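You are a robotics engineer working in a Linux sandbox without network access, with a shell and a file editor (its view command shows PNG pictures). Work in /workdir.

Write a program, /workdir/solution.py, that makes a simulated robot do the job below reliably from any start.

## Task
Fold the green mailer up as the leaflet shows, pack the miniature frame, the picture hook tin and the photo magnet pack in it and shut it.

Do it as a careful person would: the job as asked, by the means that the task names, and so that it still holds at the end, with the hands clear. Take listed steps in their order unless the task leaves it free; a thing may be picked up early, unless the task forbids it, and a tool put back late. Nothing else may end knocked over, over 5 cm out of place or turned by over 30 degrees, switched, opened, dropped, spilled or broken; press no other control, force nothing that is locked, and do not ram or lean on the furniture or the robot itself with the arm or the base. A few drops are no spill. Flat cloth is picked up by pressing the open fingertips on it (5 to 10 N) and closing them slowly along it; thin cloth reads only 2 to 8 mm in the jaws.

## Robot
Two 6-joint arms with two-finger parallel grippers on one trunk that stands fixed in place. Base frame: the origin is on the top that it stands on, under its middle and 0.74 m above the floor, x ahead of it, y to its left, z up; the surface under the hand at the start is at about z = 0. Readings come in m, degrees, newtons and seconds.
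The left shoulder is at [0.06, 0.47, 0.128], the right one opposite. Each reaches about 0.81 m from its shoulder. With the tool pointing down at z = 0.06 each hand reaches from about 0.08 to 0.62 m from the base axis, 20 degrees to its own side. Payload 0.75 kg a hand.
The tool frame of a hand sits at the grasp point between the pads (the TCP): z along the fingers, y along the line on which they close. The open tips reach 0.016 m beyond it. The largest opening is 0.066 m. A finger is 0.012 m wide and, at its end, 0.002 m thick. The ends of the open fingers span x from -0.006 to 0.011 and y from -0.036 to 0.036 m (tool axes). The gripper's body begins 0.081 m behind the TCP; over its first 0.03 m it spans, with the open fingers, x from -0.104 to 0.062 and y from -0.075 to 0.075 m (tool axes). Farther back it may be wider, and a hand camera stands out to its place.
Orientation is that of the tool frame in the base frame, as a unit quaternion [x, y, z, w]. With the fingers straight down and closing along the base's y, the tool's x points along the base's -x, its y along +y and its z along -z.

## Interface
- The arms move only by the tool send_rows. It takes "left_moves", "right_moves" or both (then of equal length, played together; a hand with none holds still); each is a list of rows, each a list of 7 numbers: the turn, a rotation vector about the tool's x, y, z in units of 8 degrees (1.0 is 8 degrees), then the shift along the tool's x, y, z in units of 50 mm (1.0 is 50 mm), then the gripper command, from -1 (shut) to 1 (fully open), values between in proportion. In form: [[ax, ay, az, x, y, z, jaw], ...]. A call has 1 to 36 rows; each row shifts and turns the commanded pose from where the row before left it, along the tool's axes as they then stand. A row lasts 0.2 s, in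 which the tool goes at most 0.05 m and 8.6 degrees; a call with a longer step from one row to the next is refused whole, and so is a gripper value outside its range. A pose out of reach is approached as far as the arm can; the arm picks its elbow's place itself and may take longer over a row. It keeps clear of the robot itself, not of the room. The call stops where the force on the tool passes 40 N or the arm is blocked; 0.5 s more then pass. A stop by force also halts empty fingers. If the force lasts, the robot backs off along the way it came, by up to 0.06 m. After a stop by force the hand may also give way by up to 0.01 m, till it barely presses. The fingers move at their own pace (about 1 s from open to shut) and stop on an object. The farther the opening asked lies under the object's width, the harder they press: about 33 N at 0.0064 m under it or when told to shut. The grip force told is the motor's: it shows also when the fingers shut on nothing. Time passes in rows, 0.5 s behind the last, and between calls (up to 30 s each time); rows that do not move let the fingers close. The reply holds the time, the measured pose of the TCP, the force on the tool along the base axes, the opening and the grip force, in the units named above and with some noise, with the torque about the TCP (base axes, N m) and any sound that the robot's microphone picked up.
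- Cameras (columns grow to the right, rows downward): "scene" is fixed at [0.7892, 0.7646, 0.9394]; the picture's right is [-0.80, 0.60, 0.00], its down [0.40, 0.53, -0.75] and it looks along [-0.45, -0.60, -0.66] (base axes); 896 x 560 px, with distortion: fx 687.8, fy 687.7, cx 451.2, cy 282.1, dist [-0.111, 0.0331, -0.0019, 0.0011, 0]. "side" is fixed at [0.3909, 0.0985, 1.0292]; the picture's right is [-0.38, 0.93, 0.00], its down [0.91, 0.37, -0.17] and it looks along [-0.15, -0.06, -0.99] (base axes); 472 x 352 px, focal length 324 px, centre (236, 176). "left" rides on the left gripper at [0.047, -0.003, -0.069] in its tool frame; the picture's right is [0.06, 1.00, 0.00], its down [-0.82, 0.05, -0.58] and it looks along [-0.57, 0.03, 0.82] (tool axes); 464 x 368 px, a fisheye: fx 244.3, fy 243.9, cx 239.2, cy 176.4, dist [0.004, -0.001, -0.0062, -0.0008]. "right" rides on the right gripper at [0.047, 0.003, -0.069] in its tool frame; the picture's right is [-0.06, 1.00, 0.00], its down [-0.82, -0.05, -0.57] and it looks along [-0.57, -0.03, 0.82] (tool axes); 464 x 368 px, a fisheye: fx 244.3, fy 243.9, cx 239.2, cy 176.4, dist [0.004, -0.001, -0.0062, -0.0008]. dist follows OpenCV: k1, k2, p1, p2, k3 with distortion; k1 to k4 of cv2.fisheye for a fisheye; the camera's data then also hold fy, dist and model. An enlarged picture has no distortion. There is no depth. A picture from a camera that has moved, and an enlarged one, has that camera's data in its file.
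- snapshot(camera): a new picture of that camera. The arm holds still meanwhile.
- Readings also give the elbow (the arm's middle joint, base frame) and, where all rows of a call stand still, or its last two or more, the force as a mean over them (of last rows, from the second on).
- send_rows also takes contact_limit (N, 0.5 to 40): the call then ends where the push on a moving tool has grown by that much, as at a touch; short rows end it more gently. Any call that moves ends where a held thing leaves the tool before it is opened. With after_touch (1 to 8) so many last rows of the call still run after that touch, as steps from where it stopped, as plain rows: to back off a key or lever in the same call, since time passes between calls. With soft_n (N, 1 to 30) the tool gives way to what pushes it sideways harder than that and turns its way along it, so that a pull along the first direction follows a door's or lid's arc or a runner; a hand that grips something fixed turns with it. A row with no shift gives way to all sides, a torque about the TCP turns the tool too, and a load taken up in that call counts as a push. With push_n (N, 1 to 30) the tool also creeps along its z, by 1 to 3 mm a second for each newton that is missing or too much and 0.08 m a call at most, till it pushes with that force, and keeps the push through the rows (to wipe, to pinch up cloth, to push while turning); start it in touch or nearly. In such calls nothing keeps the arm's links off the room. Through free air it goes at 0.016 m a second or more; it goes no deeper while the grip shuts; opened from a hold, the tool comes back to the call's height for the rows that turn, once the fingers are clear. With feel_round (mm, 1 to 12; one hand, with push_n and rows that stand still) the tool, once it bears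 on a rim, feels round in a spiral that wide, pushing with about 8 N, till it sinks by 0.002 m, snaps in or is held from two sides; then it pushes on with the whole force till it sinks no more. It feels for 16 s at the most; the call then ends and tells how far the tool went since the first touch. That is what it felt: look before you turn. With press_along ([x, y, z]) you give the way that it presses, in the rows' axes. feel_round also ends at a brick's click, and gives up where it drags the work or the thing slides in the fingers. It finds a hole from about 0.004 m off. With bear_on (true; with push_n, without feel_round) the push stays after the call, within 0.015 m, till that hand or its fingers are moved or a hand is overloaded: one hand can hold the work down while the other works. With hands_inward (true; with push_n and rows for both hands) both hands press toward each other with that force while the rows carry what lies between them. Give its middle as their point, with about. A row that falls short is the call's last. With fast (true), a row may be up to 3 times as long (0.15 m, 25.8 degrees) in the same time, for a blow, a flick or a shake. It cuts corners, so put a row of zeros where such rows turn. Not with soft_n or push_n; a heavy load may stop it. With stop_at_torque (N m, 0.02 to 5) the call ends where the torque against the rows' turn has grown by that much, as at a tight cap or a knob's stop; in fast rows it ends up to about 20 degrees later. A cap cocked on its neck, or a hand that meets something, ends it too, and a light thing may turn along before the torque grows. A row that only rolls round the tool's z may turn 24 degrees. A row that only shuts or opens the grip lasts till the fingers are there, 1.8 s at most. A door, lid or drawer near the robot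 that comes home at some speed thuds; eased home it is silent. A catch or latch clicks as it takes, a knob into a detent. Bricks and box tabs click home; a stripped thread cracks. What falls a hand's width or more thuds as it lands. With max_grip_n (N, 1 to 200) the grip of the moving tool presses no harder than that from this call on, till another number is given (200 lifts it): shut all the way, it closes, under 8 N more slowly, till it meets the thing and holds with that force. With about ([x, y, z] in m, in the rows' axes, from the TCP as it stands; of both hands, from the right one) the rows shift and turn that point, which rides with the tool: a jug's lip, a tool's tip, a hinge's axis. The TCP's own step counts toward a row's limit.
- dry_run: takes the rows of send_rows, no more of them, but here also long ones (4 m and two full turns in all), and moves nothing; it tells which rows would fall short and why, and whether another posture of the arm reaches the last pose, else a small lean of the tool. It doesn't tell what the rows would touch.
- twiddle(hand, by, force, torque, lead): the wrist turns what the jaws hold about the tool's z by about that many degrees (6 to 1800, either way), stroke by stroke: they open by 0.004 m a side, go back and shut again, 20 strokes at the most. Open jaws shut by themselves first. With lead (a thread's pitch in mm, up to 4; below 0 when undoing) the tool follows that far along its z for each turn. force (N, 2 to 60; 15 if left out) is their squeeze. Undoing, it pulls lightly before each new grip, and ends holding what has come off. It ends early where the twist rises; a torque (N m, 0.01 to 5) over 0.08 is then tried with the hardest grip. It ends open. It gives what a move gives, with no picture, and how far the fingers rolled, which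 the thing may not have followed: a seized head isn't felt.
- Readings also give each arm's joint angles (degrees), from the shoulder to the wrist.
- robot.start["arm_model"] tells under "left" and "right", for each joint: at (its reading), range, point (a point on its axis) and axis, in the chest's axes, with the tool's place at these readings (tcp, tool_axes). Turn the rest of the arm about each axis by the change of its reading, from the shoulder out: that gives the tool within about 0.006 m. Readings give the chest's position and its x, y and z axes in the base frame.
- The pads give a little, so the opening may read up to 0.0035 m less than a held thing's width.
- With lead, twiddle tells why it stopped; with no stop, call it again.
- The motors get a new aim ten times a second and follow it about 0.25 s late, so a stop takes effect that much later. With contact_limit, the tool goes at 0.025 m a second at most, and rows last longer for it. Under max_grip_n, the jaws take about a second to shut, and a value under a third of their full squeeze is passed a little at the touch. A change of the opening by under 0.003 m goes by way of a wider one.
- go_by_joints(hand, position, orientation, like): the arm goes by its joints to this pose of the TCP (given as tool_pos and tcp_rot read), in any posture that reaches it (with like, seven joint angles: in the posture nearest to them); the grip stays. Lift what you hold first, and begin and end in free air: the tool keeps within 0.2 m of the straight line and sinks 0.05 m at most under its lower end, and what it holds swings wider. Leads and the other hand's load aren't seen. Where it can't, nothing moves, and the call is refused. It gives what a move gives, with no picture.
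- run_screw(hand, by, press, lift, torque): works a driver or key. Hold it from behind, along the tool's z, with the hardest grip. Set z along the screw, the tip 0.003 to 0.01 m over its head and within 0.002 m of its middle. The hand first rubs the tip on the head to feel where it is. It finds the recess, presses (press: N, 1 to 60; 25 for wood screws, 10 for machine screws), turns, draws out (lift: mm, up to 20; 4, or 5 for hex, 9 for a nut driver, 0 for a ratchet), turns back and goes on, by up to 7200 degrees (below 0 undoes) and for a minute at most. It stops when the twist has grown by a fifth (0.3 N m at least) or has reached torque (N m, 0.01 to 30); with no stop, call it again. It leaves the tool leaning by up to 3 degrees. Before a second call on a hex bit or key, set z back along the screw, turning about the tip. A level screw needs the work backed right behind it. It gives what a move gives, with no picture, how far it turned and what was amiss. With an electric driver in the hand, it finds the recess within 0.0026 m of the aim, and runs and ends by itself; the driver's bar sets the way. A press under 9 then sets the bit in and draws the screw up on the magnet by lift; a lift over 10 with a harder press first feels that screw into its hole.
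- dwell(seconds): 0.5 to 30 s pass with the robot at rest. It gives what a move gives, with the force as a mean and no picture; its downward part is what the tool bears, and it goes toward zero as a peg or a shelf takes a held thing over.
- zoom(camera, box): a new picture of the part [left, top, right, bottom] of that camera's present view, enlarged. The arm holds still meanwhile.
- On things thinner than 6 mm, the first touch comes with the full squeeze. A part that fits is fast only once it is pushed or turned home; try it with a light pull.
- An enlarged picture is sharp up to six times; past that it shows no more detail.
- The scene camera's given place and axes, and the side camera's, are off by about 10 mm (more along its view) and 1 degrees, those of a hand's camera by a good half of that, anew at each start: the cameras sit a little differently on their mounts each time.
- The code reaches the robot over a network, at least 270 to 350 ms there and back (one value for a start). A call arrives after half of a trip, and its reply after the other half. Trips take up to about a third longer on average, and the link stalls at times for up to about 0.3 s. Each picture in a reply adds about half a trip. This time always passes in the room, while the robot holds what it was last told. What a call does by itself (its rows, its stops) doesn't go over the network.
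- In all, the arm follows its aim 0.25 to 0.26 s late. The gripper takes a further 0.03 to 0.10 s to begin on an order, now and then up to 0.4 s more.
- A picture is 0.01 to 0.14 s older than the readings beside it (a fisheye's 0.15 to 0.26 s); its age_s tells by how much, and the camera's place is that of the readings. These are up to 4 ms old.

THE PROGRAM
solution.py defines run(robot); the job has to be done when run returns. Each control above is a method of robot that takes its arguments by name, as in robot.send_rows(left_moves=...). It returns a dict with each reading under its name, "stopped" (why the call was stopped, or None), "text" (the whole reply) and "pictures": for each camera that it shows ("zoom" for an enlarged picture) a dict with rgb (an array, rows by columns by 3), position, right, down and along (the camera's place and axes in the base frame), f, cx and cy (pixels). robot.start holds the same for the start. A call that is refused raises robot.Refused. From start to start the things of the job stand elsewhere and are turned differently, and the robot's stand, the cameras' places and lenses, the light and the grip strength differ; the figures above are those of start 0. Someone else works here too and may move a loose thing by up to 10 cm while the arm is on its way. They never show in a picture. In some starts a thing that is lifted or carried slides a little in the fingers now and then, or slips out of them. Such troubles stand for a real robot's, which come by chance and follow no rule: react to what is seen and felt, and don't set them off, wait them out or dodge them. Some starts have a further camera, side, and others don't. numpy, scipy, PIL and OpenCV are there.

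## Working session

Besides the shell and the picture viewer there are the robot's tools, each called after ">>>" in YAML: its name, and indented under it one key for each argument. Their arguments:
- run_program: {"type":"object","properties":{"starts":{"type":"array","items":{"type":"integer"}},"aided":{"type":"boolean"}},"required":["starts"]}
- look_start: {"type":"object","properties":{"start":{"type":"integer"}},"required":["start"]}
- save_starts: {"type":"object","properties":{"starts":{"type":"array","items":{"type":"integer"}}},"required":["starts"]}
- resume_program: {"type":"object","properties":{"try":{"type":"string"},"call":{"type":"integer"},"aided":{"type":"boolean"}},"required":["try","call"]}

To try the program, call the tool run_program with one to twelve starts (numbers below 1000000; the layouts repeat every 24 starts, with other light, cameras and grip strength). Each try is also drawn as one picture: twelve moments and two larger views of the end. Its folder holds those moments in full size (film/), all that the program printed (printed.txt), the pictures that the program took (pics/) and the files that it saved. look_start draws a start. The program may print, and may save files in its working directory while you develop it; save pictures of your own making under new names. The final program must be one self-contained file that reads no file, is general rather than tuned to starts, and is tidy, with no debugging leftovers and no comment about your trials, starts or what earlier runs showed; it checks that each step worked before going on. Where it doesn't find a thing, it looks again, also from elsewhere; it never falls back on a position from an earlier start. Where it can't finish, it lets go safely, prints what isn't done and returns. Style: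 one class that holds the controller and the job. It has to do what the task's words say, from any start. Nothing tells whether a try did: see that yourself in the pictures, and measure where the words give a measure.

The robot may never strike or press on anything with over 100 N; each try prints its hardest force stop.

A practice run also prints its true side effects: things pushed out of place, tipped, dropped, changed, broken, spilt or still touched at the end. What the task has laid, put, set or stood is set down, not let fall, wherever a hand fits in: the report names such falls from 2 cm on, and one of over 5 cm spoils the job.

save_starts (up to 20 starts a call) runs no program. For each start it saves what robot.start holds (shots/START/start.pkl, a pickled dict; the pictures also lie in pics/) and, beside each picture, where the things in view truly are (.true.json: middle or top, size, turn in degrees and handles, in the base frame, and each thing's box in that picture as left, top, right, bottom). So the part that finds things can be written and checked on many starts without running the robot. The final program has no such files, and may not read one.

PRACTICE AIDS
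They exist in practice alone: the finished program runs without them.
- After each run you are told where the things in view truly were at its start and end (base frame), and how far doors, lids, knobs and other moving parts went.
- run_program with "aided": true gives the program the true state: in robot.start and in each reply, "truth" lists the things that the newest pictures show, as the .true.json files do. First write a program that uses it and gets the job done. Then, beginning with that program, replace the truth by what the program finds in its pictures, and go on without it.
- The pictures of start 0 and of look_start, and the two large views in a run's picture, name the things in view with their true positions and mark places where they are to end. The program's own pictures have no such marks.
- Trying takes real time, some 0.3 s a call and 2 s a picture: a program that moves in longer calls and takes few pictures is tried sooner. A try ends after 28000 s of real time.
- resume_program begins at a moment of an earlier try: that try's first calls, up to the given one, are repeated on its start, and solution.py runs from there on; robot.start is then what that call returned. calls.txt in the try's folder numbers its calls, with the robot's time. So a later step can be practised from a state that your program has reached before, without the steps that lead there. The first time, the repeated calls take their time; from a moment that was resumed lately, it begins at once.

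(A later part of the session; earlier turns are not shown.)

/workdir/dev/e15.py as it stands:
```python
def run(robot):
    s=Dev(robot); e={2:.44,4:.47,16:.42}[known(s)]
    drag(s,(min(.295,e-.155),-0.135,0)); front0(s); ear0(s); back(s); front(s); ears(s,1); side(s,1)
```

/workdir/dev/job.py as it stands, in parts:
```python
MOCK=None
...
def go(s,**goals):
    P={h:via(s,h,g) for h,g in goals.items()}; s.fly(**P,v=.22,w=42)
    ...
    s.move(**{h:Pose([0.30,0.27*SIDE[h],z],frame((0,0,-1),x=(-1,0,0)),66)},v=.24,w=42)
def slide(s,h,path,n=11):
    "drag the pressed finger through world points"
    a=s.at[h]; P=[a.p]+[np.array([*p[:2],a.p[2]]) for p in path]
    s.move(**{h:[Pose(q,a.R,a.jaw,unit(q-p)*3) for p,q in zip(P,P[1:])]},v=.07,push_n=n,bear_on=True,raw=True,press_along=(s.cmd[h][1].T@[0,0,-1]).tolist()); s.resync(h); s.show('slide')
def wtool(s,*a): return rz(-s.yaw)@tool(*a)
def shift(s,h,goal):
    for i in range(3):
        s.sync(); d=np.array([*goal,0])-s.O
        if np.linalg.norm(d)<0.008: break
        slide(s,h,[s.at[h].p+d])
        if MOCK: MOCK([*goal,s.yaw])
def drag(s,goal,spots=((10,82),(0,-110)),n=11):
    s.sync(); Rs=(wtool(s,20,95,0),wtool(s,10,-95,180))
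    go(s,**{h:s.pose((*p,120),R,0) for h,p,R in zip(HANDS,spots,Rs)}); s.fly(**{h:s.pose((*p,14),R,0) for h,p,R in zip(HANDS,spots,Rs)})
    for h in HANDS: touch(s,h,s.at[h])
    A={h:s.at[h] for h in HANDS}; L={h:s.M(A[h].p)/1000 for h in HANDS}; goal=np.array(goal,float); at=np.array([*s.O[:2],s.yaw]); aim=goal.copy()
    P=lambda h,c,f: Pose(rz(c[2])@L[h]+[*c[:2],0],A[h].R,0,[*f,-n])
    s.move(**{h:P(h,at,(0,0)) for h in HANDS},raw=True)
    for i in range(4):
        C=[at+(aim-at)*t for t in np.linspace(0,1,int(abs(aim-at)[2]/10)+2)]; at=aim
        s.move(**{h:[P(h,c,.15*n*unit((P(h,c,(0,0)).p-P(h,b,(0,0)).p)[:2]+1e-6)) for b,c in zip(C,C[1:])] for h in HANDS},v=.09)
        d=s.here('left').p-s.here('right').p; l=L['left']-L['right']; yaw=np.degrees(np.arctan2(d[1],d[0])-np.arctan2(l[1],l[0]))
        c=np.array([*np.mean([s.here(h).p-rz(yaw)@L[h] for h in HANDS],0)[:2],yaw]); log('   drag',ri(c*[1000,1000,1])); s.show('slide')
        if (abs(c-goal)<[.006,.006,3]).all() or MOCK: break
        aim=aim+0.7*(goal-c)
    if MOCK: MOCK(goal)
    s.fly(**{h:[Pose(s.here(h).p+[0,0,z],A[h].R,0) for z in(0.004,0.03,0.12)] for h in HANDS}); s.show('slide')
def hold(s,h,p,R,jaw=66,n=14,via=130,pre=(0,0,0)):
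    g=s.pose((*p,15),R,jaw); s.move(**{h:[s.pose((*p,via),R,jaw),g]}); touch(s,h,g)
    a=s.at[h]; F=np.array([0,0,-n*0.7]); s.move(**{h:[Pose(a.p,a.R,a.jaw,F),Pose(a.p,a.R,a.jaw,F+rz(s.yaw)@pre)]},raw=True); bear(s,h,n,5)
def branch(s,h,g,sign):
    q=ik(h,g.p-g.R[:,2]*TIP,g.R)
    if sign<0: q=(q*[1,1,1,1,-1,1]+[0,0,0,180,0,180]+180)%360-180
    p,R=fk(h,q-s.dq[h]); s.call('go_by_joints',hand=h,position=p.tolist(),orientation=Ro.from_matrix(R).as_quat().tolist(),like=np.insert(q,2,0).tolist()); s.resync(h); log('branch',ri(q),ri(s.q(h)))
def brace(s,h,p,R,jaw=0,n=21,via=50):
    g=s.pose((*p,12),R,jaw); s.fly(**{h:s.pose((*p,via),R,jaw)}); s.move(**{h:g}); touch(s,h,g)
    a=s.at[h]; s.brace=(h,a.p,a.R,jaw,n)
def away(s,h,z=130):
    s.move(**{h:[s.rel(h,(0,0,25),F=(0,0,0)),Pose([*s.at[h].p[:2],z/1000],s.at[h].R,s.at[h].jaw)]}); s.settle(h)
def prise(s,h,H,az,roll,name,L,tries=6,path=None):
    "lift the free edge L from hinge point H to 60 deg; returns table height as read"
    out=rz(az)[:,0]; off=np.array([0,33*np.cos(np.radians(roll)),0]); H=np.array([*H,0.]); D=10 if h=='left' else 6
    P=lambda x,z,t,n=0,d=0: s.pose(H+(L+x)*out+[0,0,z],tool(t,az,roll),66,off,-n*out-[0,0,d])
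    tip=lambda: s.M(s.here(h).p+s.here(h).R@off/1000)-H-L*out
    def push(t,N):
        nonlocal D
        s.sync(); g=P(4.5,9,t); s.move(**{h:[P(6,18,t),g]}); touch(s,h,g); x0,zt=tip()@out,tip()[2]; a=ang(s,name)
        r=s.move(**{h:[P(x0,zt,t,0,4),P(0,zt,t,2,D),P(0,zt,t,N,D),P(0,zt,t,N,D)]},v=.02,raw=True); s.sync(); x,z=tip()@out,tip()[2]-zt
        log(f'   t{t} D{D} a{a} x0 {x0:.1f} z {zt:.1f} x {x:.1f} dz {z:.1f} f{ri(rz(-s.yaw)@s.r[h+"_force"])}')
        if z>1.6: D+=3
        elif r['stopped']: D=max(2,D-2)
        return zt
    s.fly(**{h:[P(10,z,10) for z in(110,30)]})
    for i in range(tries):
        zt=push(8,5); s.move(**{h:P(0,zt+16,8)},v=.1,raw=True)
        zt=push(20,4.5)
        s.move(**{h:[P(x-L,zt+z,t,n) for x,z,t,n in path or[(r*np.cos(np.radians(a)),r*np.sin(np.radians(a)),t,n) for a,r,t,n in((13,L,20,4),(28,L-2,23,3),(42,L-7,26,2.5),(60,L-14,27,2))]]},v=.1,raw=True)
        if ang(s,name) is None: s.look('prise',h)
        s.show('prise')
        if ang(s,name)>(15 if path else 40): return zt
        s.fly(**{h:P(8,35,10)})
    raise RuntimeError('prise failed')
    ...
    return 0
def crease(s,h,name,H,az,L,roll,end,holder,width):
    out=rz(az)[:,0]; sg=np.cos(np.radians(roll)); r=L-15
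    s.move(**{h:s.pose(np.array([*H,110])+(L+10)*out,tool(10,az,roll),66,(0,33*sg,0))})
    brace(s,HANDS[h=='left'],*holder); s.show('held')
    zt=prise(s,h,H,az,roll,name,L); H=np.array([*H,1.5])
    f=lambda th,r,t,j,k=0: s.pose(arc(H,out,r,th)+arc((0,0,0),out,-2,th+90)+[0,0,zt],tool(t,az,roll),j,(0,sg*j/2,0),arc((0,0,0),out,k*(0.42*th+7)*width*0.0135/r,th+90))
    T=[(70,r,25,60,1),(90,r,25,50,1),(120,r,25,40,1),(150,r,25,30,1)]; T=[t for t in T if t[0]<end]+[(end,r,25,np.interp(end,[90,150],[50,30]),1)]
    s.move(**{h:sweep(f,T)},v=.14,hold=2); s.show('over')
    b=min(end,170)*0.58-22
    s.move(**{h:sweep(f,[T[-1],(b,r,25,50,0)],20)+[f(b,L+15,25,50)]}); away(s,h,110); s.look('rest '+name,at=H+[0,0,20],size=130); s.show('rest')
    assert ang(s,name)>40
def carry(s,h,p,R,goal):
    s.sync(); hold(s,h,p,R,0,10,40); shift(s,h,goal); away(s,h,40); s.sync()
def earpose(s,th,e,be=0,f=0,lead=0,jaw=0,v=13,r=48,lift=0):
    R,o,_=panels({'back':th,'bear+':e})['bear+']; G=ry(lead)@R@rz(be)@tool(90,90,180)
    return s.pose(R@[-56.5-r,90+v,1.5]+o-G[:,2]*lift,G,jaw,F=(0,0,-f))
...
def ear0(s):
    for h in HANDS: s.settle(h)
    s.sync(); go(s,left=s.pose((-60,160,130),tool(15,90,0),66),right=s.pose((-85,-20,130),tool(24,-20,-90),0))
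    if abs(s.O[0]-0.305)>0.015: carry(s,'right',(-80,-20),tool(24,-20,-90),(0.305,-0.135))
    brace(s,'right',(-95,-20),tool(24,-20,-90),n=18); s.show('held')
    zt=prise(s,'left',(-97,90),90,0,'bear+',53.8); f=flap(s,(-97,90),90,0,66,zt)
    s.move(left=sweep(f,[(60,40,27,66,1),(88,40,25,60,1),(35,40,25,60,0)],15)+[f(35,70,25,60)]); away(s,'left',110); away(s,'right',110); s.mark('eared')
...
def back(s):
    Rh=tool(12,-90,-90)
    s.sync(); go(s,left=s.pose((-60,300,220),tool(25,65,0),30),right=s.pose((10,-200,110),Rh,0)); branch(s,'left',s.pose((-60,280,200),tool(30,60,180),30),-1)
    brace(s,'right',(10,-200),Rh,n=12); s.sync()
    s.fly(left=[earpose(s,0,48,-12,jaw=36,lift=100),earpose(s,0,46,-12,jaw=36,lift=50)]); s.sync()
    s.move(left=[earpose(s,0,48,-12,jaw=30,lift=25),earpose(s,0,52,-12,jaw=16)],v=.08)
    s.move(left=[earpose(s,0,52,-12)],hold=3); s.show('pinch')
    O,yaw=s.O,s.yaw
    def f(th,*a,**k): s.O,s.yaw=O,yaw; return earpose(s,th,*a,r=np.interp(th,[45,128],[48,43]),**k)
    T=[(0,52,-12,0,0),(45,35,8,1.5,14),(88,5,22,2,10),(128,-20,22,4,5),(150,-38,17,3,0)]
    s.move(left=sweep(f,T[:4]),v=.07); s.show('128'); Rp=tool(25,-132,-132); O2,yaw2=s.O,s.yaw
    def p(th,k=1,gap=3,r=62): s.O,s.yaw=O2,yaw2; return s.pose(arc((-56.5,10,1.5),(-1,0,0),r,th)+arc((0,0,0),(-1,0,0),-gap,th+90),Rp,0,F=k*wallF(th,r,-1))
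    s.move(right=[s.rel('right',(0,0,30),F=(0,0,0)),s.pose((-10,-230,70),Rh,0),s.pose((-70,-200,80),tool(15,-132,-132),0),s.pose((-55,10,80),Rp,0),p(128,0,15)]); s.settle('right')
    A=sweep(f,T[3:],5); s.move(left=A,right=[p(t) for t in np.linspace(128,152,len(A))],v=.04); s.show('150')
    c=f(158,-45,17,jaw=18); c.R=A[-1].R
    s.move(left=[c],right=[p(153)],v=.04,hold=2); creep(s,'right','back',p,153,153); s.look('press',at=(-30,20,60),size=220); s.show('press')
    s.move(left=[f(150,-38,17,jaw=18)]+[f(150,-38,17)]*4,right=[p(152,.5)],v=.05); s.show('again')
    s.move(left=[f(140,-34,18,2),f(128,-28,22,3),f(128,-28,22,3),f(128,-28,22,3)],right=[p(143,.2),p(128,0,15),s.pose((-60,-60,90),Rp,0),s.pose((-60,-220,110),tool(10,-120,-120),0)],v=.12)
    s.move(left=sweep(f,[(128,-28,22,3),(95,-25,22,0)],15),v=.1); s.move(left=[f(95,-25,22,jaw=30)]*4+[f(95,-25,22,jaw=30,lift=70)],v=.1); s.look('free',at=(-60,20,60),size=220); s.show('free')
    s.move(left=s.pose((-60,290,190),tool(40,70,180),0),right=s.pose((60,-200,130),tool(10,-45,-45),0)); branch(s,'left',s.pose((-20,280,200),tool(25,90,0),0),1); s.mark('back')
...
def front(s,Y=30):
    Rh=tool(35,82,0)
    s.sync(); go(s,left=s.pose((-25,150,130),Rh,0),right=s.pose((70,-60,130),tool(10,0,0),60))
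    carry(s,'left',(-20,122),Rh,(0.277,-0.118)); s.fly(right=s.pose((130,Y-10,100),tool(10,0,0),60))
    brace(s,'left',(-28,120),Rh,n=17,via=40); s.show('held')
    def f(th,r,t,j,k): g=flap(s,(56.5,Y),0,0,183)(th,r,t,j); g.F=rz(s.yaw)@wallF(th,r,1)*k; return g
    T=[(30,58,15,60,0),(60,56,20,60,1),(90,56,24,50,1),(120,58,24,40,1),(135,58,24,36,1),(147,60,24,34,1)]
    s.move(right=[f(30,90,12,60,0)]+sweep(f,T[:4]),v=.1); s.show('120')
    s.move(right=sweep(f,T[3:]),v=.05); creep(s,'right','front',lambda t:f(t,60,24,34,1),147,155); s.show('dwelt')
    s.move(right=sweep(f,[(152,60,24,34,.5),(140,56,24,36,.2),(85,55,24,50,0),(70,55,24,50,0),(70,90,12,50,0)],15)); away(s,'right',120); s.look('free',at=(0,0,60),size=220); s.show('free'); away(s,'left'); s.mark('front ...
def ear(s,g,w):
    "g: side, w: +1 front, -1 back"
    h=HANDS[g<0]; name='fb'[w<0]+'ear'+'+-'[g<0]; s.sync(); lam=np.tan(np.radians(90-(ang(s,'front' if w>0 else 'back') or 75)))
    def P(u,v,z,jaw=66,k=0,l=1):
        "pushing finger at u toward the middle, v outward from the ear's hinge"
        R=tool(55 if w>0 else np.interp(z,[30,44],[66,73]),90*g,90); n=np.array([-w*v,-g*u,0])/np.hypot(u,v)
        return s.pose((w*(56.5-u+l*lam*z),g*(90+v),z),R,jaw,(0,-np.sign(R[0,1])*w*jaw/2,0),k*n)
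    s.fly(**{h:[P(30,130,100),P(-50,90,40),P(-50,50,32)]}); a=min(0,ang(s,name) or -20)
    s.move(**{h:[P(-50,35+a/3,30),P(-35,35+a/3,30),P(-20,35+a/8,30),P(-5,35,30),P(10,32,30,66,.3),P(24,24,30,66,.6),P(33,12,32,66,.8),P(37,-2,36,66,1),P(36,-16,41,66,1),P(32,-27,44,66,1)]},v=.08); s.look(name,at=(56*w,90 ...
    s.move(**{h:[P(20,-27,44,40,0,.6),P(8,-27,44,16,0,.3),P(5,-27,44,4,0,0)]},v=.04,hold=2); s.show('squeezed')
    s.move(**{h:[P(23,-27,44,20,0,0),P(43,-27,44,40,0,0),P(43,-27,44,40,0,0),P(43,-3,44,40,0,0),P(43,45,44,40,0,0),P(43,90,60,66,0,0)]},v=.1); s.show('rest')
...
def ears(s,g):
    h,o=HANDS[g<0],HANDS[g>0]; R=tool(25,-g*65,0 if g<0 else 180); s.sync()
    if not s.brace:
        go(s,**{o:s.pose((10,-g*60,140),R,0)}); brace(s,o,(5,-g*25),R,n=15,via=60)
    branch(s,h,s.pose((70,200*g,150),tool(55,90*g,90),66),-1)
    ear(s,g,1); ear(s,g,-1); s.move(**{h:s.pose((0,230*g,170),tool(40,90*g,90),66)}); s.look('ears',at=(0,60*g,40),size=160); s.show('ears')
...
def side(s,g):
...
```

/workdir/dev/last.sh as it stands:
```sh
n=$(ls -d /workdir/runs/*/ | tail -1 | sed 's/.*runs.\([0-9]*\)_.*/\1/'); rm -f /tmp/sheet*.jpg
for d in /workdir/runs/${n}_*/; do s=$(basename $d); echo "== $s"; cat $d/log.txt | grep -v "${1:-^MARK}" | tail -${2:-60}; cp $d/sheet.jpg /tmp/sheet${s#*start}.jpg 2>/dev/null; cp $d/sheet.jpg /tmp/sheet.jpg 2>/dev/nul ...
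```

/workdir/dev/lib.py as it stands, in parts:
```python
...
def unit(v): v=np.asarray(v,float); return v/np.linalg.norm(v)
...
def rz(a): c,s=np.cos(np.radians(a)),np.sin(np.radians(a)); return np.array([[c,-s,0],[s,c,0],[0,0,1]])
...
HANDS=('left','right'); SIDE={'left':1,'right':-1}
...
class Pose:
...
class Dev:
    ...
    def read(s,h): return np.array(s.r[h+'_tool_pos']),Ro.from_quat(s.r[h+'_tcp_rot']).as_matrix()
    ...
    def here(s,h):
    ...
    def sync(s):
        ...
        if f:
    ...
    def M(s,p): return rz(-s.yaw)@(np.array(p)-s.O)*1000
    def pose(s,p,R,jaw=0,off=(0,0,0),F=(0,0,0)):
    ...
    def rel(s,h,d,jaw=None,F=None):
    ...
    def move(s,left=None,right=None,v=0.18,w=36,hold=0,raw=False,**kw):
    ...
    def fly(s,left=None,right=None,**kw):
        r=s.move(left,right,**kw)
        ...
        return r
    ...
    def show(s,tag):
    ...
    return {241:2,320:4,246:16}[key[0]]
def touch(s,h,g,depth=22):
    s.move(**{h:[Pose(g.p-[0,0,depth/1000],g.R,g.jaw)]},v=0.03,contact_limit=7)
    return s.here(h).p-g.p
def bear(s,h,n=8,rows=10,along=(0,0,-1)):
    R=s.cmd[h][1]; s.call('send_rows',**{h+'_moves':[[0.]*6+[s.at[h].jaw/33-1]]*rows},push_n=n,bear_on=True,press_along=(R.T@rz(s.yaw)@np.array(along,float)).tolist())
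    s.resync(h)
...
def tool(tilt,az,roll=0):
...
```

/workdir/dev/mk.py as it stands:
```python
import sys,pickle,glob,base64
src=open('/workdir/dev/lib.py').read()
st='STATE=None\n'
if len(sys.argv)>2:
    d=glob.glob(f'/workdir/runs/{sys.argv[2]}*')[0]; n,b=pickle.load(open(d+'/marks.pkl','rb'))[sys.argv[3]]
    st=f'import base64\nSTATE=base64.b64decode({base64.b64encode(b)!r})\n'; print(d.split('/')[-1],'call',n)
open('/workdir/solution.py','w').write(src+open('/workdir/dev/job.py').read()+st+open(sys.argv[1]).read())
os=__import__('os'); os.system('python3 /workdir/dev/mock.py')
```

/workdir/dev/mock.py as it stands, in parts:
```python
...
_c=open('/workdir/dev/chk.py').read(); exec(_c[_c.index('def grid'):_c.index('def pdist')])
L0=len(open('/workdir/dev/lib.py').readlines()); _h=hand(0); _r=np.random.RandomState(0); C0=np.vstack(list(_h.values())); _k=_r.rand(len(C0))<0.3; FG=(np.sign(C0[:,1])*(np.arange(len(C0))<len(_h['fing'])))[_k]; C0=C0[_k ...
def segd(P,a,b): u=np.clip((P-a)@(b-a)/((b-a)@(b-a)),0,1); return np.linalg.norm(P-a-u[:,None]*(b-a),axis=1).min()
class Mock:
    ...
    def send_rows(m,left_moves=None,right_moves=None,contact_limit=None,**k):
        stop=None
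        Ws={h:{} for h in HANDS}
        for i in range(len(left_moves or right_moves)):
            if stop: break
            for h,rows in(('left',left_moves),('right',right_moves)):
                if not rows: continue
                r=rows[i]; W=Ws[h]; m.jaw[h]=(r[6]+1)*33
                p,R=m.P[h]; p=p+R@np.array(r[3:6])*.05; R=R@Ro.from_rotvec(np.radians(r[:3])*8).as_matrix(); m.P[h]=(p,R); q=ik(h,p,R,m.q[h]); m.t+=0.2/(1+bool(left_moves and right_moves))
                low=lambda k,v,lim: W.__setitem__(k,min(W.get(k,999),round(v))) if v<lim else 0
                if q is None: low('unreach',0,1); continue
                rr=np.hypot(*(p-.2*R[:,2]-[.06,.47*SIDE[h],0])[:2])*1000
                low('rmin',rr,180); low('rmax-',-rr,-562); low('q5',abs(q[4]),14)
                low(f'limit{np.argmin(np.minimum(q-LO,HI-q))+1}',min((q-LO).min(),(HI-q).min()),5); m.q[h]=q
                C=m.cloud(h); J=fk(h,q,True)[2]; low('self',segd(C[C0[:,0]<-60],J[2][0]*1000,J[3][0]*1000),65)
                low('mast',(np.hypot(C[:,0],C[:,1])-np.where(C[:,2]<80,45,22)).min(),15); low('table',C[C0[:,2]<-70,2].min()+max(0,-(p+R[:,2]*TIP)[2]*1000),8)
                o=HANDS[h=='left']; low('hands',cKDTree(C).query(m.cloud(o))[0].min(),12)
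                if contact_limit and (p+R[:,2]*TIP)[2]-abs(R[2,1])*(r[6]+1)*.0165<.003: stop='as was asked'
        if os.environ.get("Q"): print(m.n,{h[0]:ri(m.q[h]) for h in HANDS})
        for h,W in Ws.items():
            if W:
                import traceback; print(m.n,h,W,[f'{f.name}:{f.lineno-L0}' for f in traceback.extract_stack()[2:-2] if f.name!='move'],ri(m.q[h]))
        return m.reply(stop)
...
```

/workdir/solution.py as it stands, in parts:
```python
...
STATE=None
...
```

View /tmp/s.jpg

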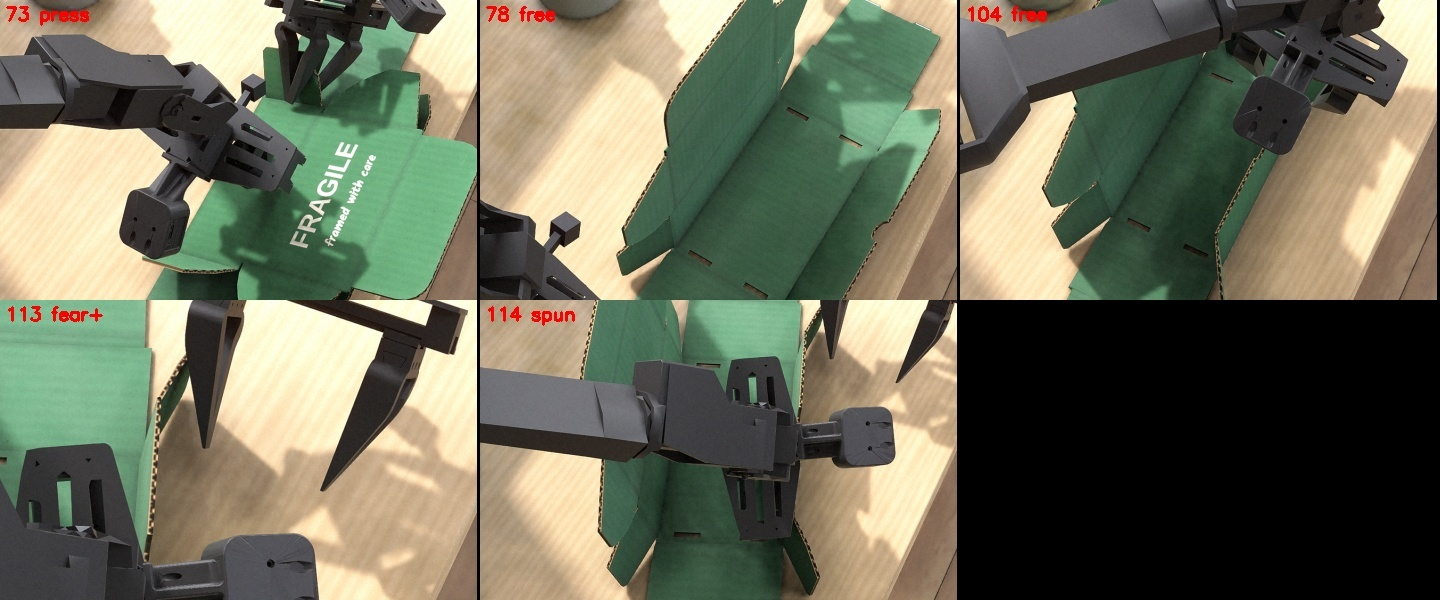

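```bash
cd /workdir; grep -A3 'pinch' runs/060_start4/log.txt | cut -c1-200
python3 - <<'E'
s=open('dev/job.py').read()
a=s.index('def drag(s'); b=s.index('def hold(s')
s=s[:a]+'''def drag(s,goal,spots=((10,82),(0,-110)),n=10):
    s.sync(); Rs=(wtool(s,20,95,0),wtool(s,10,-95,180))
    go(s,**{h:s.pose((*p,120),R,0) for h,p,R in zip(HANDS,spots,Rs)}); s.fly(**{h:s.pose((*p,14),R,0) for h,p,R in zip(HANDS,spots,Rs)})
    for h in HANDS: touch(s,h,s.at[h])
    s.move(**{h:s.rel(h,(0,0,0),F=(0,0,-n)) for h in HANDS},raw=True); goal=np.array(goal,float)
    for i in range(5):
        s.sync(); at=np.array([*s.O[:2],s.yaw])
        if (abs(at-goal)<[.008,.008,3.5]).all(): break
        A=dict(s.at); L={h:s.M(A[h].p)/1000 for h in HANDS}; C=[at+(goal-at)*t*[1.05,1.05,1.25] for t in np.linspace(0,1,int(abs(goal-at)[2]/10)+2)]
        P=lambda h,c,f=(0,0): Pose(rz(c[2])@L[h]+[*c[:2],0],A[h].R,0,[*f,-n])
        s.move(**{h:[P(h,c,.12*n*unit((P(h,c).p-P(h,b).p)[:2]+1e-6)) for b,c in zip(C,C[1:])] for h in HANDS},v=.09); s.show('slide')
        if MOCK: MOCK(goal)
    s.fly(**{h:[Pose(s.here(h).p+[0,0,z],s.at[h].R,0) for z in(0.004,0.03,0.12)] for h in HANDS}); s.show('slide')
'''+s[b:]
s=s.replace("jaw=0,v=13,r=48","jaw=0,v=16,r=48").replace("brace(s,'right',(10,-200),Rh,n=12)","brace(s,'right',(10,-190),Rh,n=9)")
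s=s.replace("Rp=tool(25,-132,-132); O2","Rp=tool(25,-132,-152+s.yaw); O2").replace("s.pose((-70,-200,80),tool(15,-132,-132),0)","s.pose((-70,-200,80),tool(15,-132,-152+s.yaw),0)")
a=s.index("    s.fly(**{h:[P(30,130,100)"); b=s.index("P(10,32,30,66,.3)")
s=s[:a]+'''    s.fly(**{h:[P(30,130,100),P(12,90,40),P(12,60,32)]})
    s.move(**{h:[P(12,18,30),P(36,25,30),P(50,33,30,52),P(58,35,30,40)]},v=.08); s.show('unbent')
    s.fly(**{h:[P(45,45,30),P(40,72,34),P(-28,72,34)]})
    s.move(**{h:[P(-28,35,30),P(-5,35,30),'''+s[b:]
open('dev/job.py','w').write(s)
E
cat > dev/e16.py <<'E'
def run(robot):
    s=Dev(robot,STATE)
    ears(s,1); side(s,1)
E
python3 dev/mk.py dev/e16.py 060_start2 front
```

```text
[75] pinch: L [-104,97,11] e[0,-1,-1] F[-2,4,4] w2 | R [10,-202,4] e[-3,-1,0] F[0,1,7] w0 | box [296,-125,2] -8  | bear+=52
  STOP stopped in row 17 (right hand): the force on the tool passed its limit at 40 N (the readings are from after the stop); the commanded pose is now the m
[76] 128: L [-85,98,45] e[0,0,0] F[-4,1,0] w7 | box [291,-123,5] -5 2 | back=40 outer-=2 bear+=31
12 left {'rmin': 176, 'table': 4} ['ears:179', 'ear:166', 'fly:-65'] [71,20,139,-23,-43,8]
13 left {'table': 6} ['ears:179', 'ear:167'] [61,23,129,-39,-40,18]
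15 left {'table': 1} ['ears:179', 'ear:169'] [74,29,121,-22,-42,10]
16 left {'table': 1} ['ears:179', 'ear:170'] [66,31,117,-33,-41,17]
17 left {'table': 1} ['ears:179', 'ear:171'] [54,17,140,-43,-52,15]
mock ok 37 calls 86 s
060_start2 call 105
```

>>> resume_program:
  try: "060_start2"
  call: 105
  aided: true

```text
start 2: the program crashed; ended at 343 s after 77 calls; force stops 1, the hardest at 40 N; side effects: gift mailer is still touched; picture: runs/061_start2/film.png
truly, at the start (base frame, m): green mailer middle [0.241, -0.077, 0.002], turned 94.0 degrees; miniature frame middle [0.311, 0.467, 0.013], turned -179.0 degrees; green mailer inside top [0.237, -0.077, 0.003], turned 94.0 degrees; picture hook tin middle [0.312, 0.382, 0.013], turned -179.0 degrees; photo magnet pack middle [0.313, 0.297, 0.013], turned -179.0 degrees; green mailer left inner wall middle [0.257, -0.282, 0.002], turned to 0.0 degrees (shut 90.0, open 0.0); gift tray middle [0.312, 0.382, 0.006], turned -179.0 degrees; green mailer left wall top middle [0.254, -0.244, 0.002], turned to 0.0 degrees (shut 90.0, open 0.0); green mailer left front ear middle [0.34, -0.185, 0.002], turned to -0.0 degrees (shut 90.0, open 0.0); green mailer left outer wall middle [0.251, -0.206, 0.002], turned to -0.0 degrees (shut 90.0, open 0.0); green mailer left back ear middle [0.159, -0.199, 0.002], turned to 0.0 degrees (shut 90.0, open 0.0)
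truly, at the end (base frame, m): green mailer middle [0.272, -0.175, 0.002], turned 98.0 degrees; miniature frame middle [0.311, 0.467, 0.013], turned -179.0 degrees; green mailer inside top [0.268, -0.176, 0.003], turned 98.0 degrees; picture hook tin middle [0.312, 0.382, 0.013], turned -179.0 degrees; photo magnet pack middle [0.313, 0.297, 0.013], turned -179.0 degrees; green mailer right inner wall middle [0.244, 0.029, 0.002], turned to -0.0 degrees (shut 90.0, open 0.0); green mailer front wall middle [0.332, -0.167, 0.037], turned to 84.1 degrees (shut 90.0, open 0.0); green mailer back wall middle [0.214, -0.183, 0.037], turned to 86.5 degrees (shut 90.0, open 0.0); green mailer right front ear middle [0.295, -0.082, 0.038], turned to 91.3 degrees (shut 90.0, open 0.0); green mailer right wall top middle [0.249, -0.009, 0.002], turned to -0.0 degrees (shut 90.0, open 0.0); green mailer right back ear middle [0.227, -0.091, 0.037], turned to 90.5 degrees (shut 90.0, open 0.0); green mailer right outer wall middle [0.255, -0.047, 0.002], turned to 0.0 degrees (shut 90.0, open 0.0); green mailer lid middle [0.208, -0.184, 0.127], turned to -0.4 degrees (shut 90.0, open 0.0); green mailer right lid wing middle [0.194, -0.076, 0.127], turned to 1.1 degrees (shut 90.0, open 0.0); green mailer left front ear middle [0.359, -0.276, 0.034], turned to -30.9 degrees (shut 90.0, open 0.0); green mailer left outer wall middle [0.289, -0.303, 0.002], turned to 0.0 degrees (shut 90.0, open 0.0)
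truly, parts that move: green mailer left inner wall turns from 90 (shut) to 0 (open) degrees: 0 at the start, 0 to 0.2 on the way, 0.1 at the end; green mailer left wall top turns from 90 (shut) to 0 (open) degrees: 0 at the start, -0.2 to 0.4 on the way, -0.1 at the end; green mailer left front ear turns from 90 (shut) to 0 (open) degrees: -0 at the start, -58.3 to 0.2 on the way, -30.9 at the end; green mailer left outer wall turns from 90 (shut) to 0 (open) degrees: -0 at the start, -0 to 0.7 on the way, 0 at the end; green mailer left back ear turns from 90 (shut) to 0 (open) degrees: 0 at the start, -53.9 to 0.4 on the way, -24.2 at the end; green mailer right outer wall turns from 90 (shut) to 0 (open) degrees: -0 at the start, -0.2 to 0.7 on the way, 0 at the end; green mailer right wall top turns from 90 (shut) to 0 (open) degrees: 0 at the start, 0 to 1 on the way, -0 at the end; green mailer right front ear turns from 90 (shut) to 0 (open) degrees: -0 at the start, -58.3 to 172 on the way, 91.3 at the end
Traceback (most recent call last):
  File "solution.py", line 392, in run
    ears(s,1); side(s,1)
               ~~~~^^^^^
  File "solution.py", line 378, in side
    zt=prise(s,h,(0,93.2*g),90*g,roll,'outer'+n,149.3,path=[(*(chain(a,d)-[93.2,0]),t,k) for a,d,t,k in((12,71,20,4),(26,69,23,3),(45,63,26,2),(70,56,27,1))])
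  File "solution.py", line 270, in prise
    raise RuntimeError('prise failed')
RuntimeError: prise failed
```

```bash
cd /workdir; bash dev/last.sh '^MARK\|^branch' 75 | sed 's/ [bf]ear-=[-0-9]*//g; s/ wing.=-\?[12]\b//' | cut -c1-200
```

```text
== 061_start2
[112] unbent: L [23,128,28] e[4,3,-2] F[6,-6,-5] w40 | R [9,-37,3] e[1,-13,-8] F[2,1,8] w0 | box [264,-115,2] 2  | back=84 front=90 bear+=-12 fear+=19
[115] swept fear+: L [61,62,43] e[1,0,-1] F[-4,7,3] w66 | box [263,-115,2] 2  | back=84 front=79 bear+=-12 fear+=137
[116] squeezed: L [51,62,41] e[-4,0,-3] F[6,-9,0] w6 | box [263,-115,2] 3  | back=84 front=90 bear+=-12 fear+=172
[117] rest: L [49,181,58] e[0,1,-2] F[4,-6,-5] w66 | box [262,-115,2] 3  | back=84 front=92 fear+=92
[119] unbent: L [-27,123,29] e[-5,-2,-1] F[-3,4,4] w40 | box [262,-115,2] 3  | back=89 front=91 bear+=25 fear+=92
[122] swept bear+: L [-79,69,49] e[-3,-1,5] F[0,6,4] w66 | R [5,-30,4] e[5,-18,-8] F[-1,-8,10] w0 | box [273,-126,2] 0  | back=77 front=87 bear+=144 fear+=92
[123] squeezed: L [-56,60,49] e[-5,-2,5] F[-4,10,5] w7 | R [6,-30,3] e[4,-16,-9] F[2,-2,9] w0 | box [271,-125,2] 1  | back=89 front=87 bear+=172 fear+=92
[124] rest: L [-51,177,63] e[-2,-2,3] F[4,-5,-6] w66 | box [272,-124,2] 0  | back=91 front=87 bear+=91 fear+=92
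[126] ears: L [-1,227,174] e[-3,-3,4] F[0,-1,-4] w66 | box [271,-124,2] 0  | back=91 front=87 bear+=91 fear+=92
   t8 D10 a0.0 x0 7.3 z 3.6 x 0.7 dz 0.9 f[-3,6,2]
   t20 D10 a0.0 x0 3.3 z 3.5 x 0.8 dz 0.0 f[-2,7,4]
[136] prise: L [-3,148,129] e[-4,0,10] F[-3,6,-2] w66 | R [0,-9,4] e[-2,-8,-8] F[-1,2,3] w0 | box [271,-137,2] 2  | back=90 front=86 bear+=91 fear+=91
   t8 D10 a0.0 x0 6.0 z 4.2 x -0.0 dz 0.3 f[-3,6,1]
   t20 D10 a0.0 x0 3.0 z 3.6 x 2.6 dz 0.0 f[-2,7,5]
[145] prise: L [-3,147,128] e[-5,-1,8] F[-3,7,-1] w66 | box [271,-147,2] 4  | back=89 front=84 bear+=91 fear+=91
   t8 D10 a0.0 x0 4.2 z 3.7 x 0.3 dz 0.2 f[-2,7,1]
   t20 D10 a0.0 x0 3.3 z 3.8 x 1.8 dz 0.0 f[-3,7,1]
[154] prise: L [-2,145,129] e[-3,-1,10] F[-3,7,0] w66 | box [271,-157,2] 5  | back=88 front=84 bear+=91 fear+=91
   t8 D10 a0.0 x0 5.4 z 3.7 x 0.6 dz 0.3 f[-3,8,2]
   t20 D10 a0.0 x0 4.0 z 3.9 x 4.0 dz -0.2 f[-1,8,3]
[163] prise: L [-4,145,130] e[-4,-1,10] F[-2,8,-2] w66 | box [271,-164,2] 6  | back=88 front=84 bear+=90 fear+=91
   t8 D10 a0.0 x0 7.6 z 3.8 x 0.5 dz -0.1 f[-2,6,1]
   t20 D10 a0.0 x0 5.6 z 3.8 x 2.3 dz 0.1 f[-2,6,3]
[172] prise: L [-2,147,129] e[-2,0,9] F[-2,9,0] w66 | box [271,-171,2] 7  | back=87 front=84 bear+=90 fear+=91
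   t8 D10 a0.0 x0 4.8 z 3.8 x -0.4 dz 1.2 f[-1,8,1]
   t20 D10 a0.0 x0 4.5 z 4.0 x 5.9 dz 0.0 f[-1,8,4]
[181] prise: L [-2,144,129] e[-2,0,8] F[-2,9,-1] w66 | box [272,-175,2] 8  | back=86 front=84 bear+=90 fear+=91
```

```bash
cd /workdir
python3 - <<'E'
s=open('dev/lib.py').read()
a=s.index('def touch('); b=s.index('def bear(')
s=s[:a]+'''def touch(s,n=7,**G):
    s.move(**{h:Pose(g.p,g.R,g.jaw,(0,0,-n)) for h,g in G.items()},v=.04,hold=1)
    for h in G: s.at[h].p[2]=s.here(h).p[2]
'''+s[b:]
open('dev/lib.py','w').write(s)
s=open('dev/job.py').read()
a=s.index('def slide(s'); b=s.index('def branch(s')
s=s[:a]+'''def wtool(s,*a): return rz(-s.yaw)@tool(*a)
def drag(s,goal,n=8,z=120,**spots):
    s.sync(); spots=spots or dict(left=((10,82),wtool(s,20,95,0)),right=((0,-110),wtool(s,10,-95,180)))
    at=lambda z:{h:s.pose((*p,z),R,0) for h,(p,R) in spots.items()}; go(s,**at(z)); s.fly(**at(16)); touch(s,n,**at(4)); goal=np.array(goal,float)
    for i in range(5):
        s.sync(); at=np.array([*s.O[:2],s.yaw])
        if len(spots)<2: goal=np.r_[goal[:2],s.yaw]
        if (abs(at-goal)<[.008,.008,3.5]).all(): break
        A=dict(s.at); L={h:s.M(A[h].p)/1000 for h in spots}; C=[at+(goal-at)*t*[1.05,1.05,1.25] for t in np.linspace(0,1,int(abs(goal-at)[2]/10)+2)]
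        P=lambda h,c,f=(0,0): Pose(rz(c[2])@L[h]+[*c[:2],0],A[h].R,0,[*f,-n])
        s.move(**{h:[P(h,c,.15*n*unit((P(h,c).p-P(h,b).p)[:2]+1e-6)) for b,c in zip(C,C[1:])] for h in spots},v=.09); s.show('slide')
        if MOCK: MOCK(goal)
    s.fly(**{h:[Pose(s.here(h).p+[0,0,d/1000],s.at[h].R,0) for d in(4,30,z)] for h in spots}); s.show('slide')
'''+s[b:]
a=s.index('def brace(s'); b=s.index('def away(s')
s=s[:a]+'''def brace(s,h,p,R,jaw=0,n=13,via=50):
    s.fly(**{h:s.pose((*p,via),R,jaw)}); s.move(**{h:s.pose((*p,14),R,jaw)}); touch(s,**{h:s.pose((*p,4),R,jaw)})
    a=s.at[h]; s.brace=(h,a.p,a.R,jaw,n)
'''+s[b:]
s=s.replace("D=10 if h=='left' else 6","D=5; zt=2").replace("nonlocal D\n","nonlocal D,zt\n")
s=s.replace("s.sync(); g=P(4.5,9,t); s.move(**{h:[P(6,18,t),g]}); touch(s,h,g); x0,zt","s.sync(); s.move(**{h:[P(6,18,t),P(5,10,t)]}); touch(s,6,**{h:P(5,zt,t)}); x0,zt")
s=s.replace("P(x0,zt,t,0,4)","P(x0,zt,t,0,D)")
a=s.index('def carry(s'); b=s.index('def earpose(s'); s=s[:a]+s[b:]
a=s.index('def crease(s'); b=s.index('def earpose(s'); s=s[:a]+s[b:]
s=s.replace("carry(s,'right',(-80,-20),tool(24,-20,-90),(0.305,-0.135))","drag(s,(0.305,-0.135),z=50,right=((-80,-20),tool(24,-20,-90)))")
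s=s.replace("carry(s,'left',(-20,122),Rh,(0.277,-0.118))","drag(s,(0.277,-0.118),z=45,left=((-20,122),Rh))")
s=s.replace(",n=18)",")").replace("Rh,n=9)","Rh,n=6)").replace("n=17,","").replace("n=15,","")
open('dev/job.py','w').write(s)
s=open('dev/mock.py').read()
s=s.replace("m.P[h]=(p,R); q=ik","m.P[h]=(p,R); q=ik")
open('dev/mock.py','w').write(s)
E
python3 dev/mk.py dev/e15.py
```

```text
51 right {'rmin': 165} ['back:107'] [61,2,122,-10,31,139]
113 right {'self': 64} ['front:131', 'away:43'] [50,29,64,9,93,139]
126 left {'rmin': 179, 'table': 4} ['ears:152', 'ear:139', 'fly:-65'] [66,20,138,-32,-43,12]
127 left {'table': 6} ['ears:152', 'ear:140'] [57,24,126,-47,-40,22]
129 left {'table': 1} ['ears:152', 'ear:142'] [71,30,120,-29,-42,14]
130 left {'table': 1} ['ears:152', 'ear:143'] [63,32,115,-40,-42,20]
131 left {'table': 1} ['ears:152', 'ear:144'] [50,18,137,-50,-52,18]
mock ok 151 calls 279 s
```

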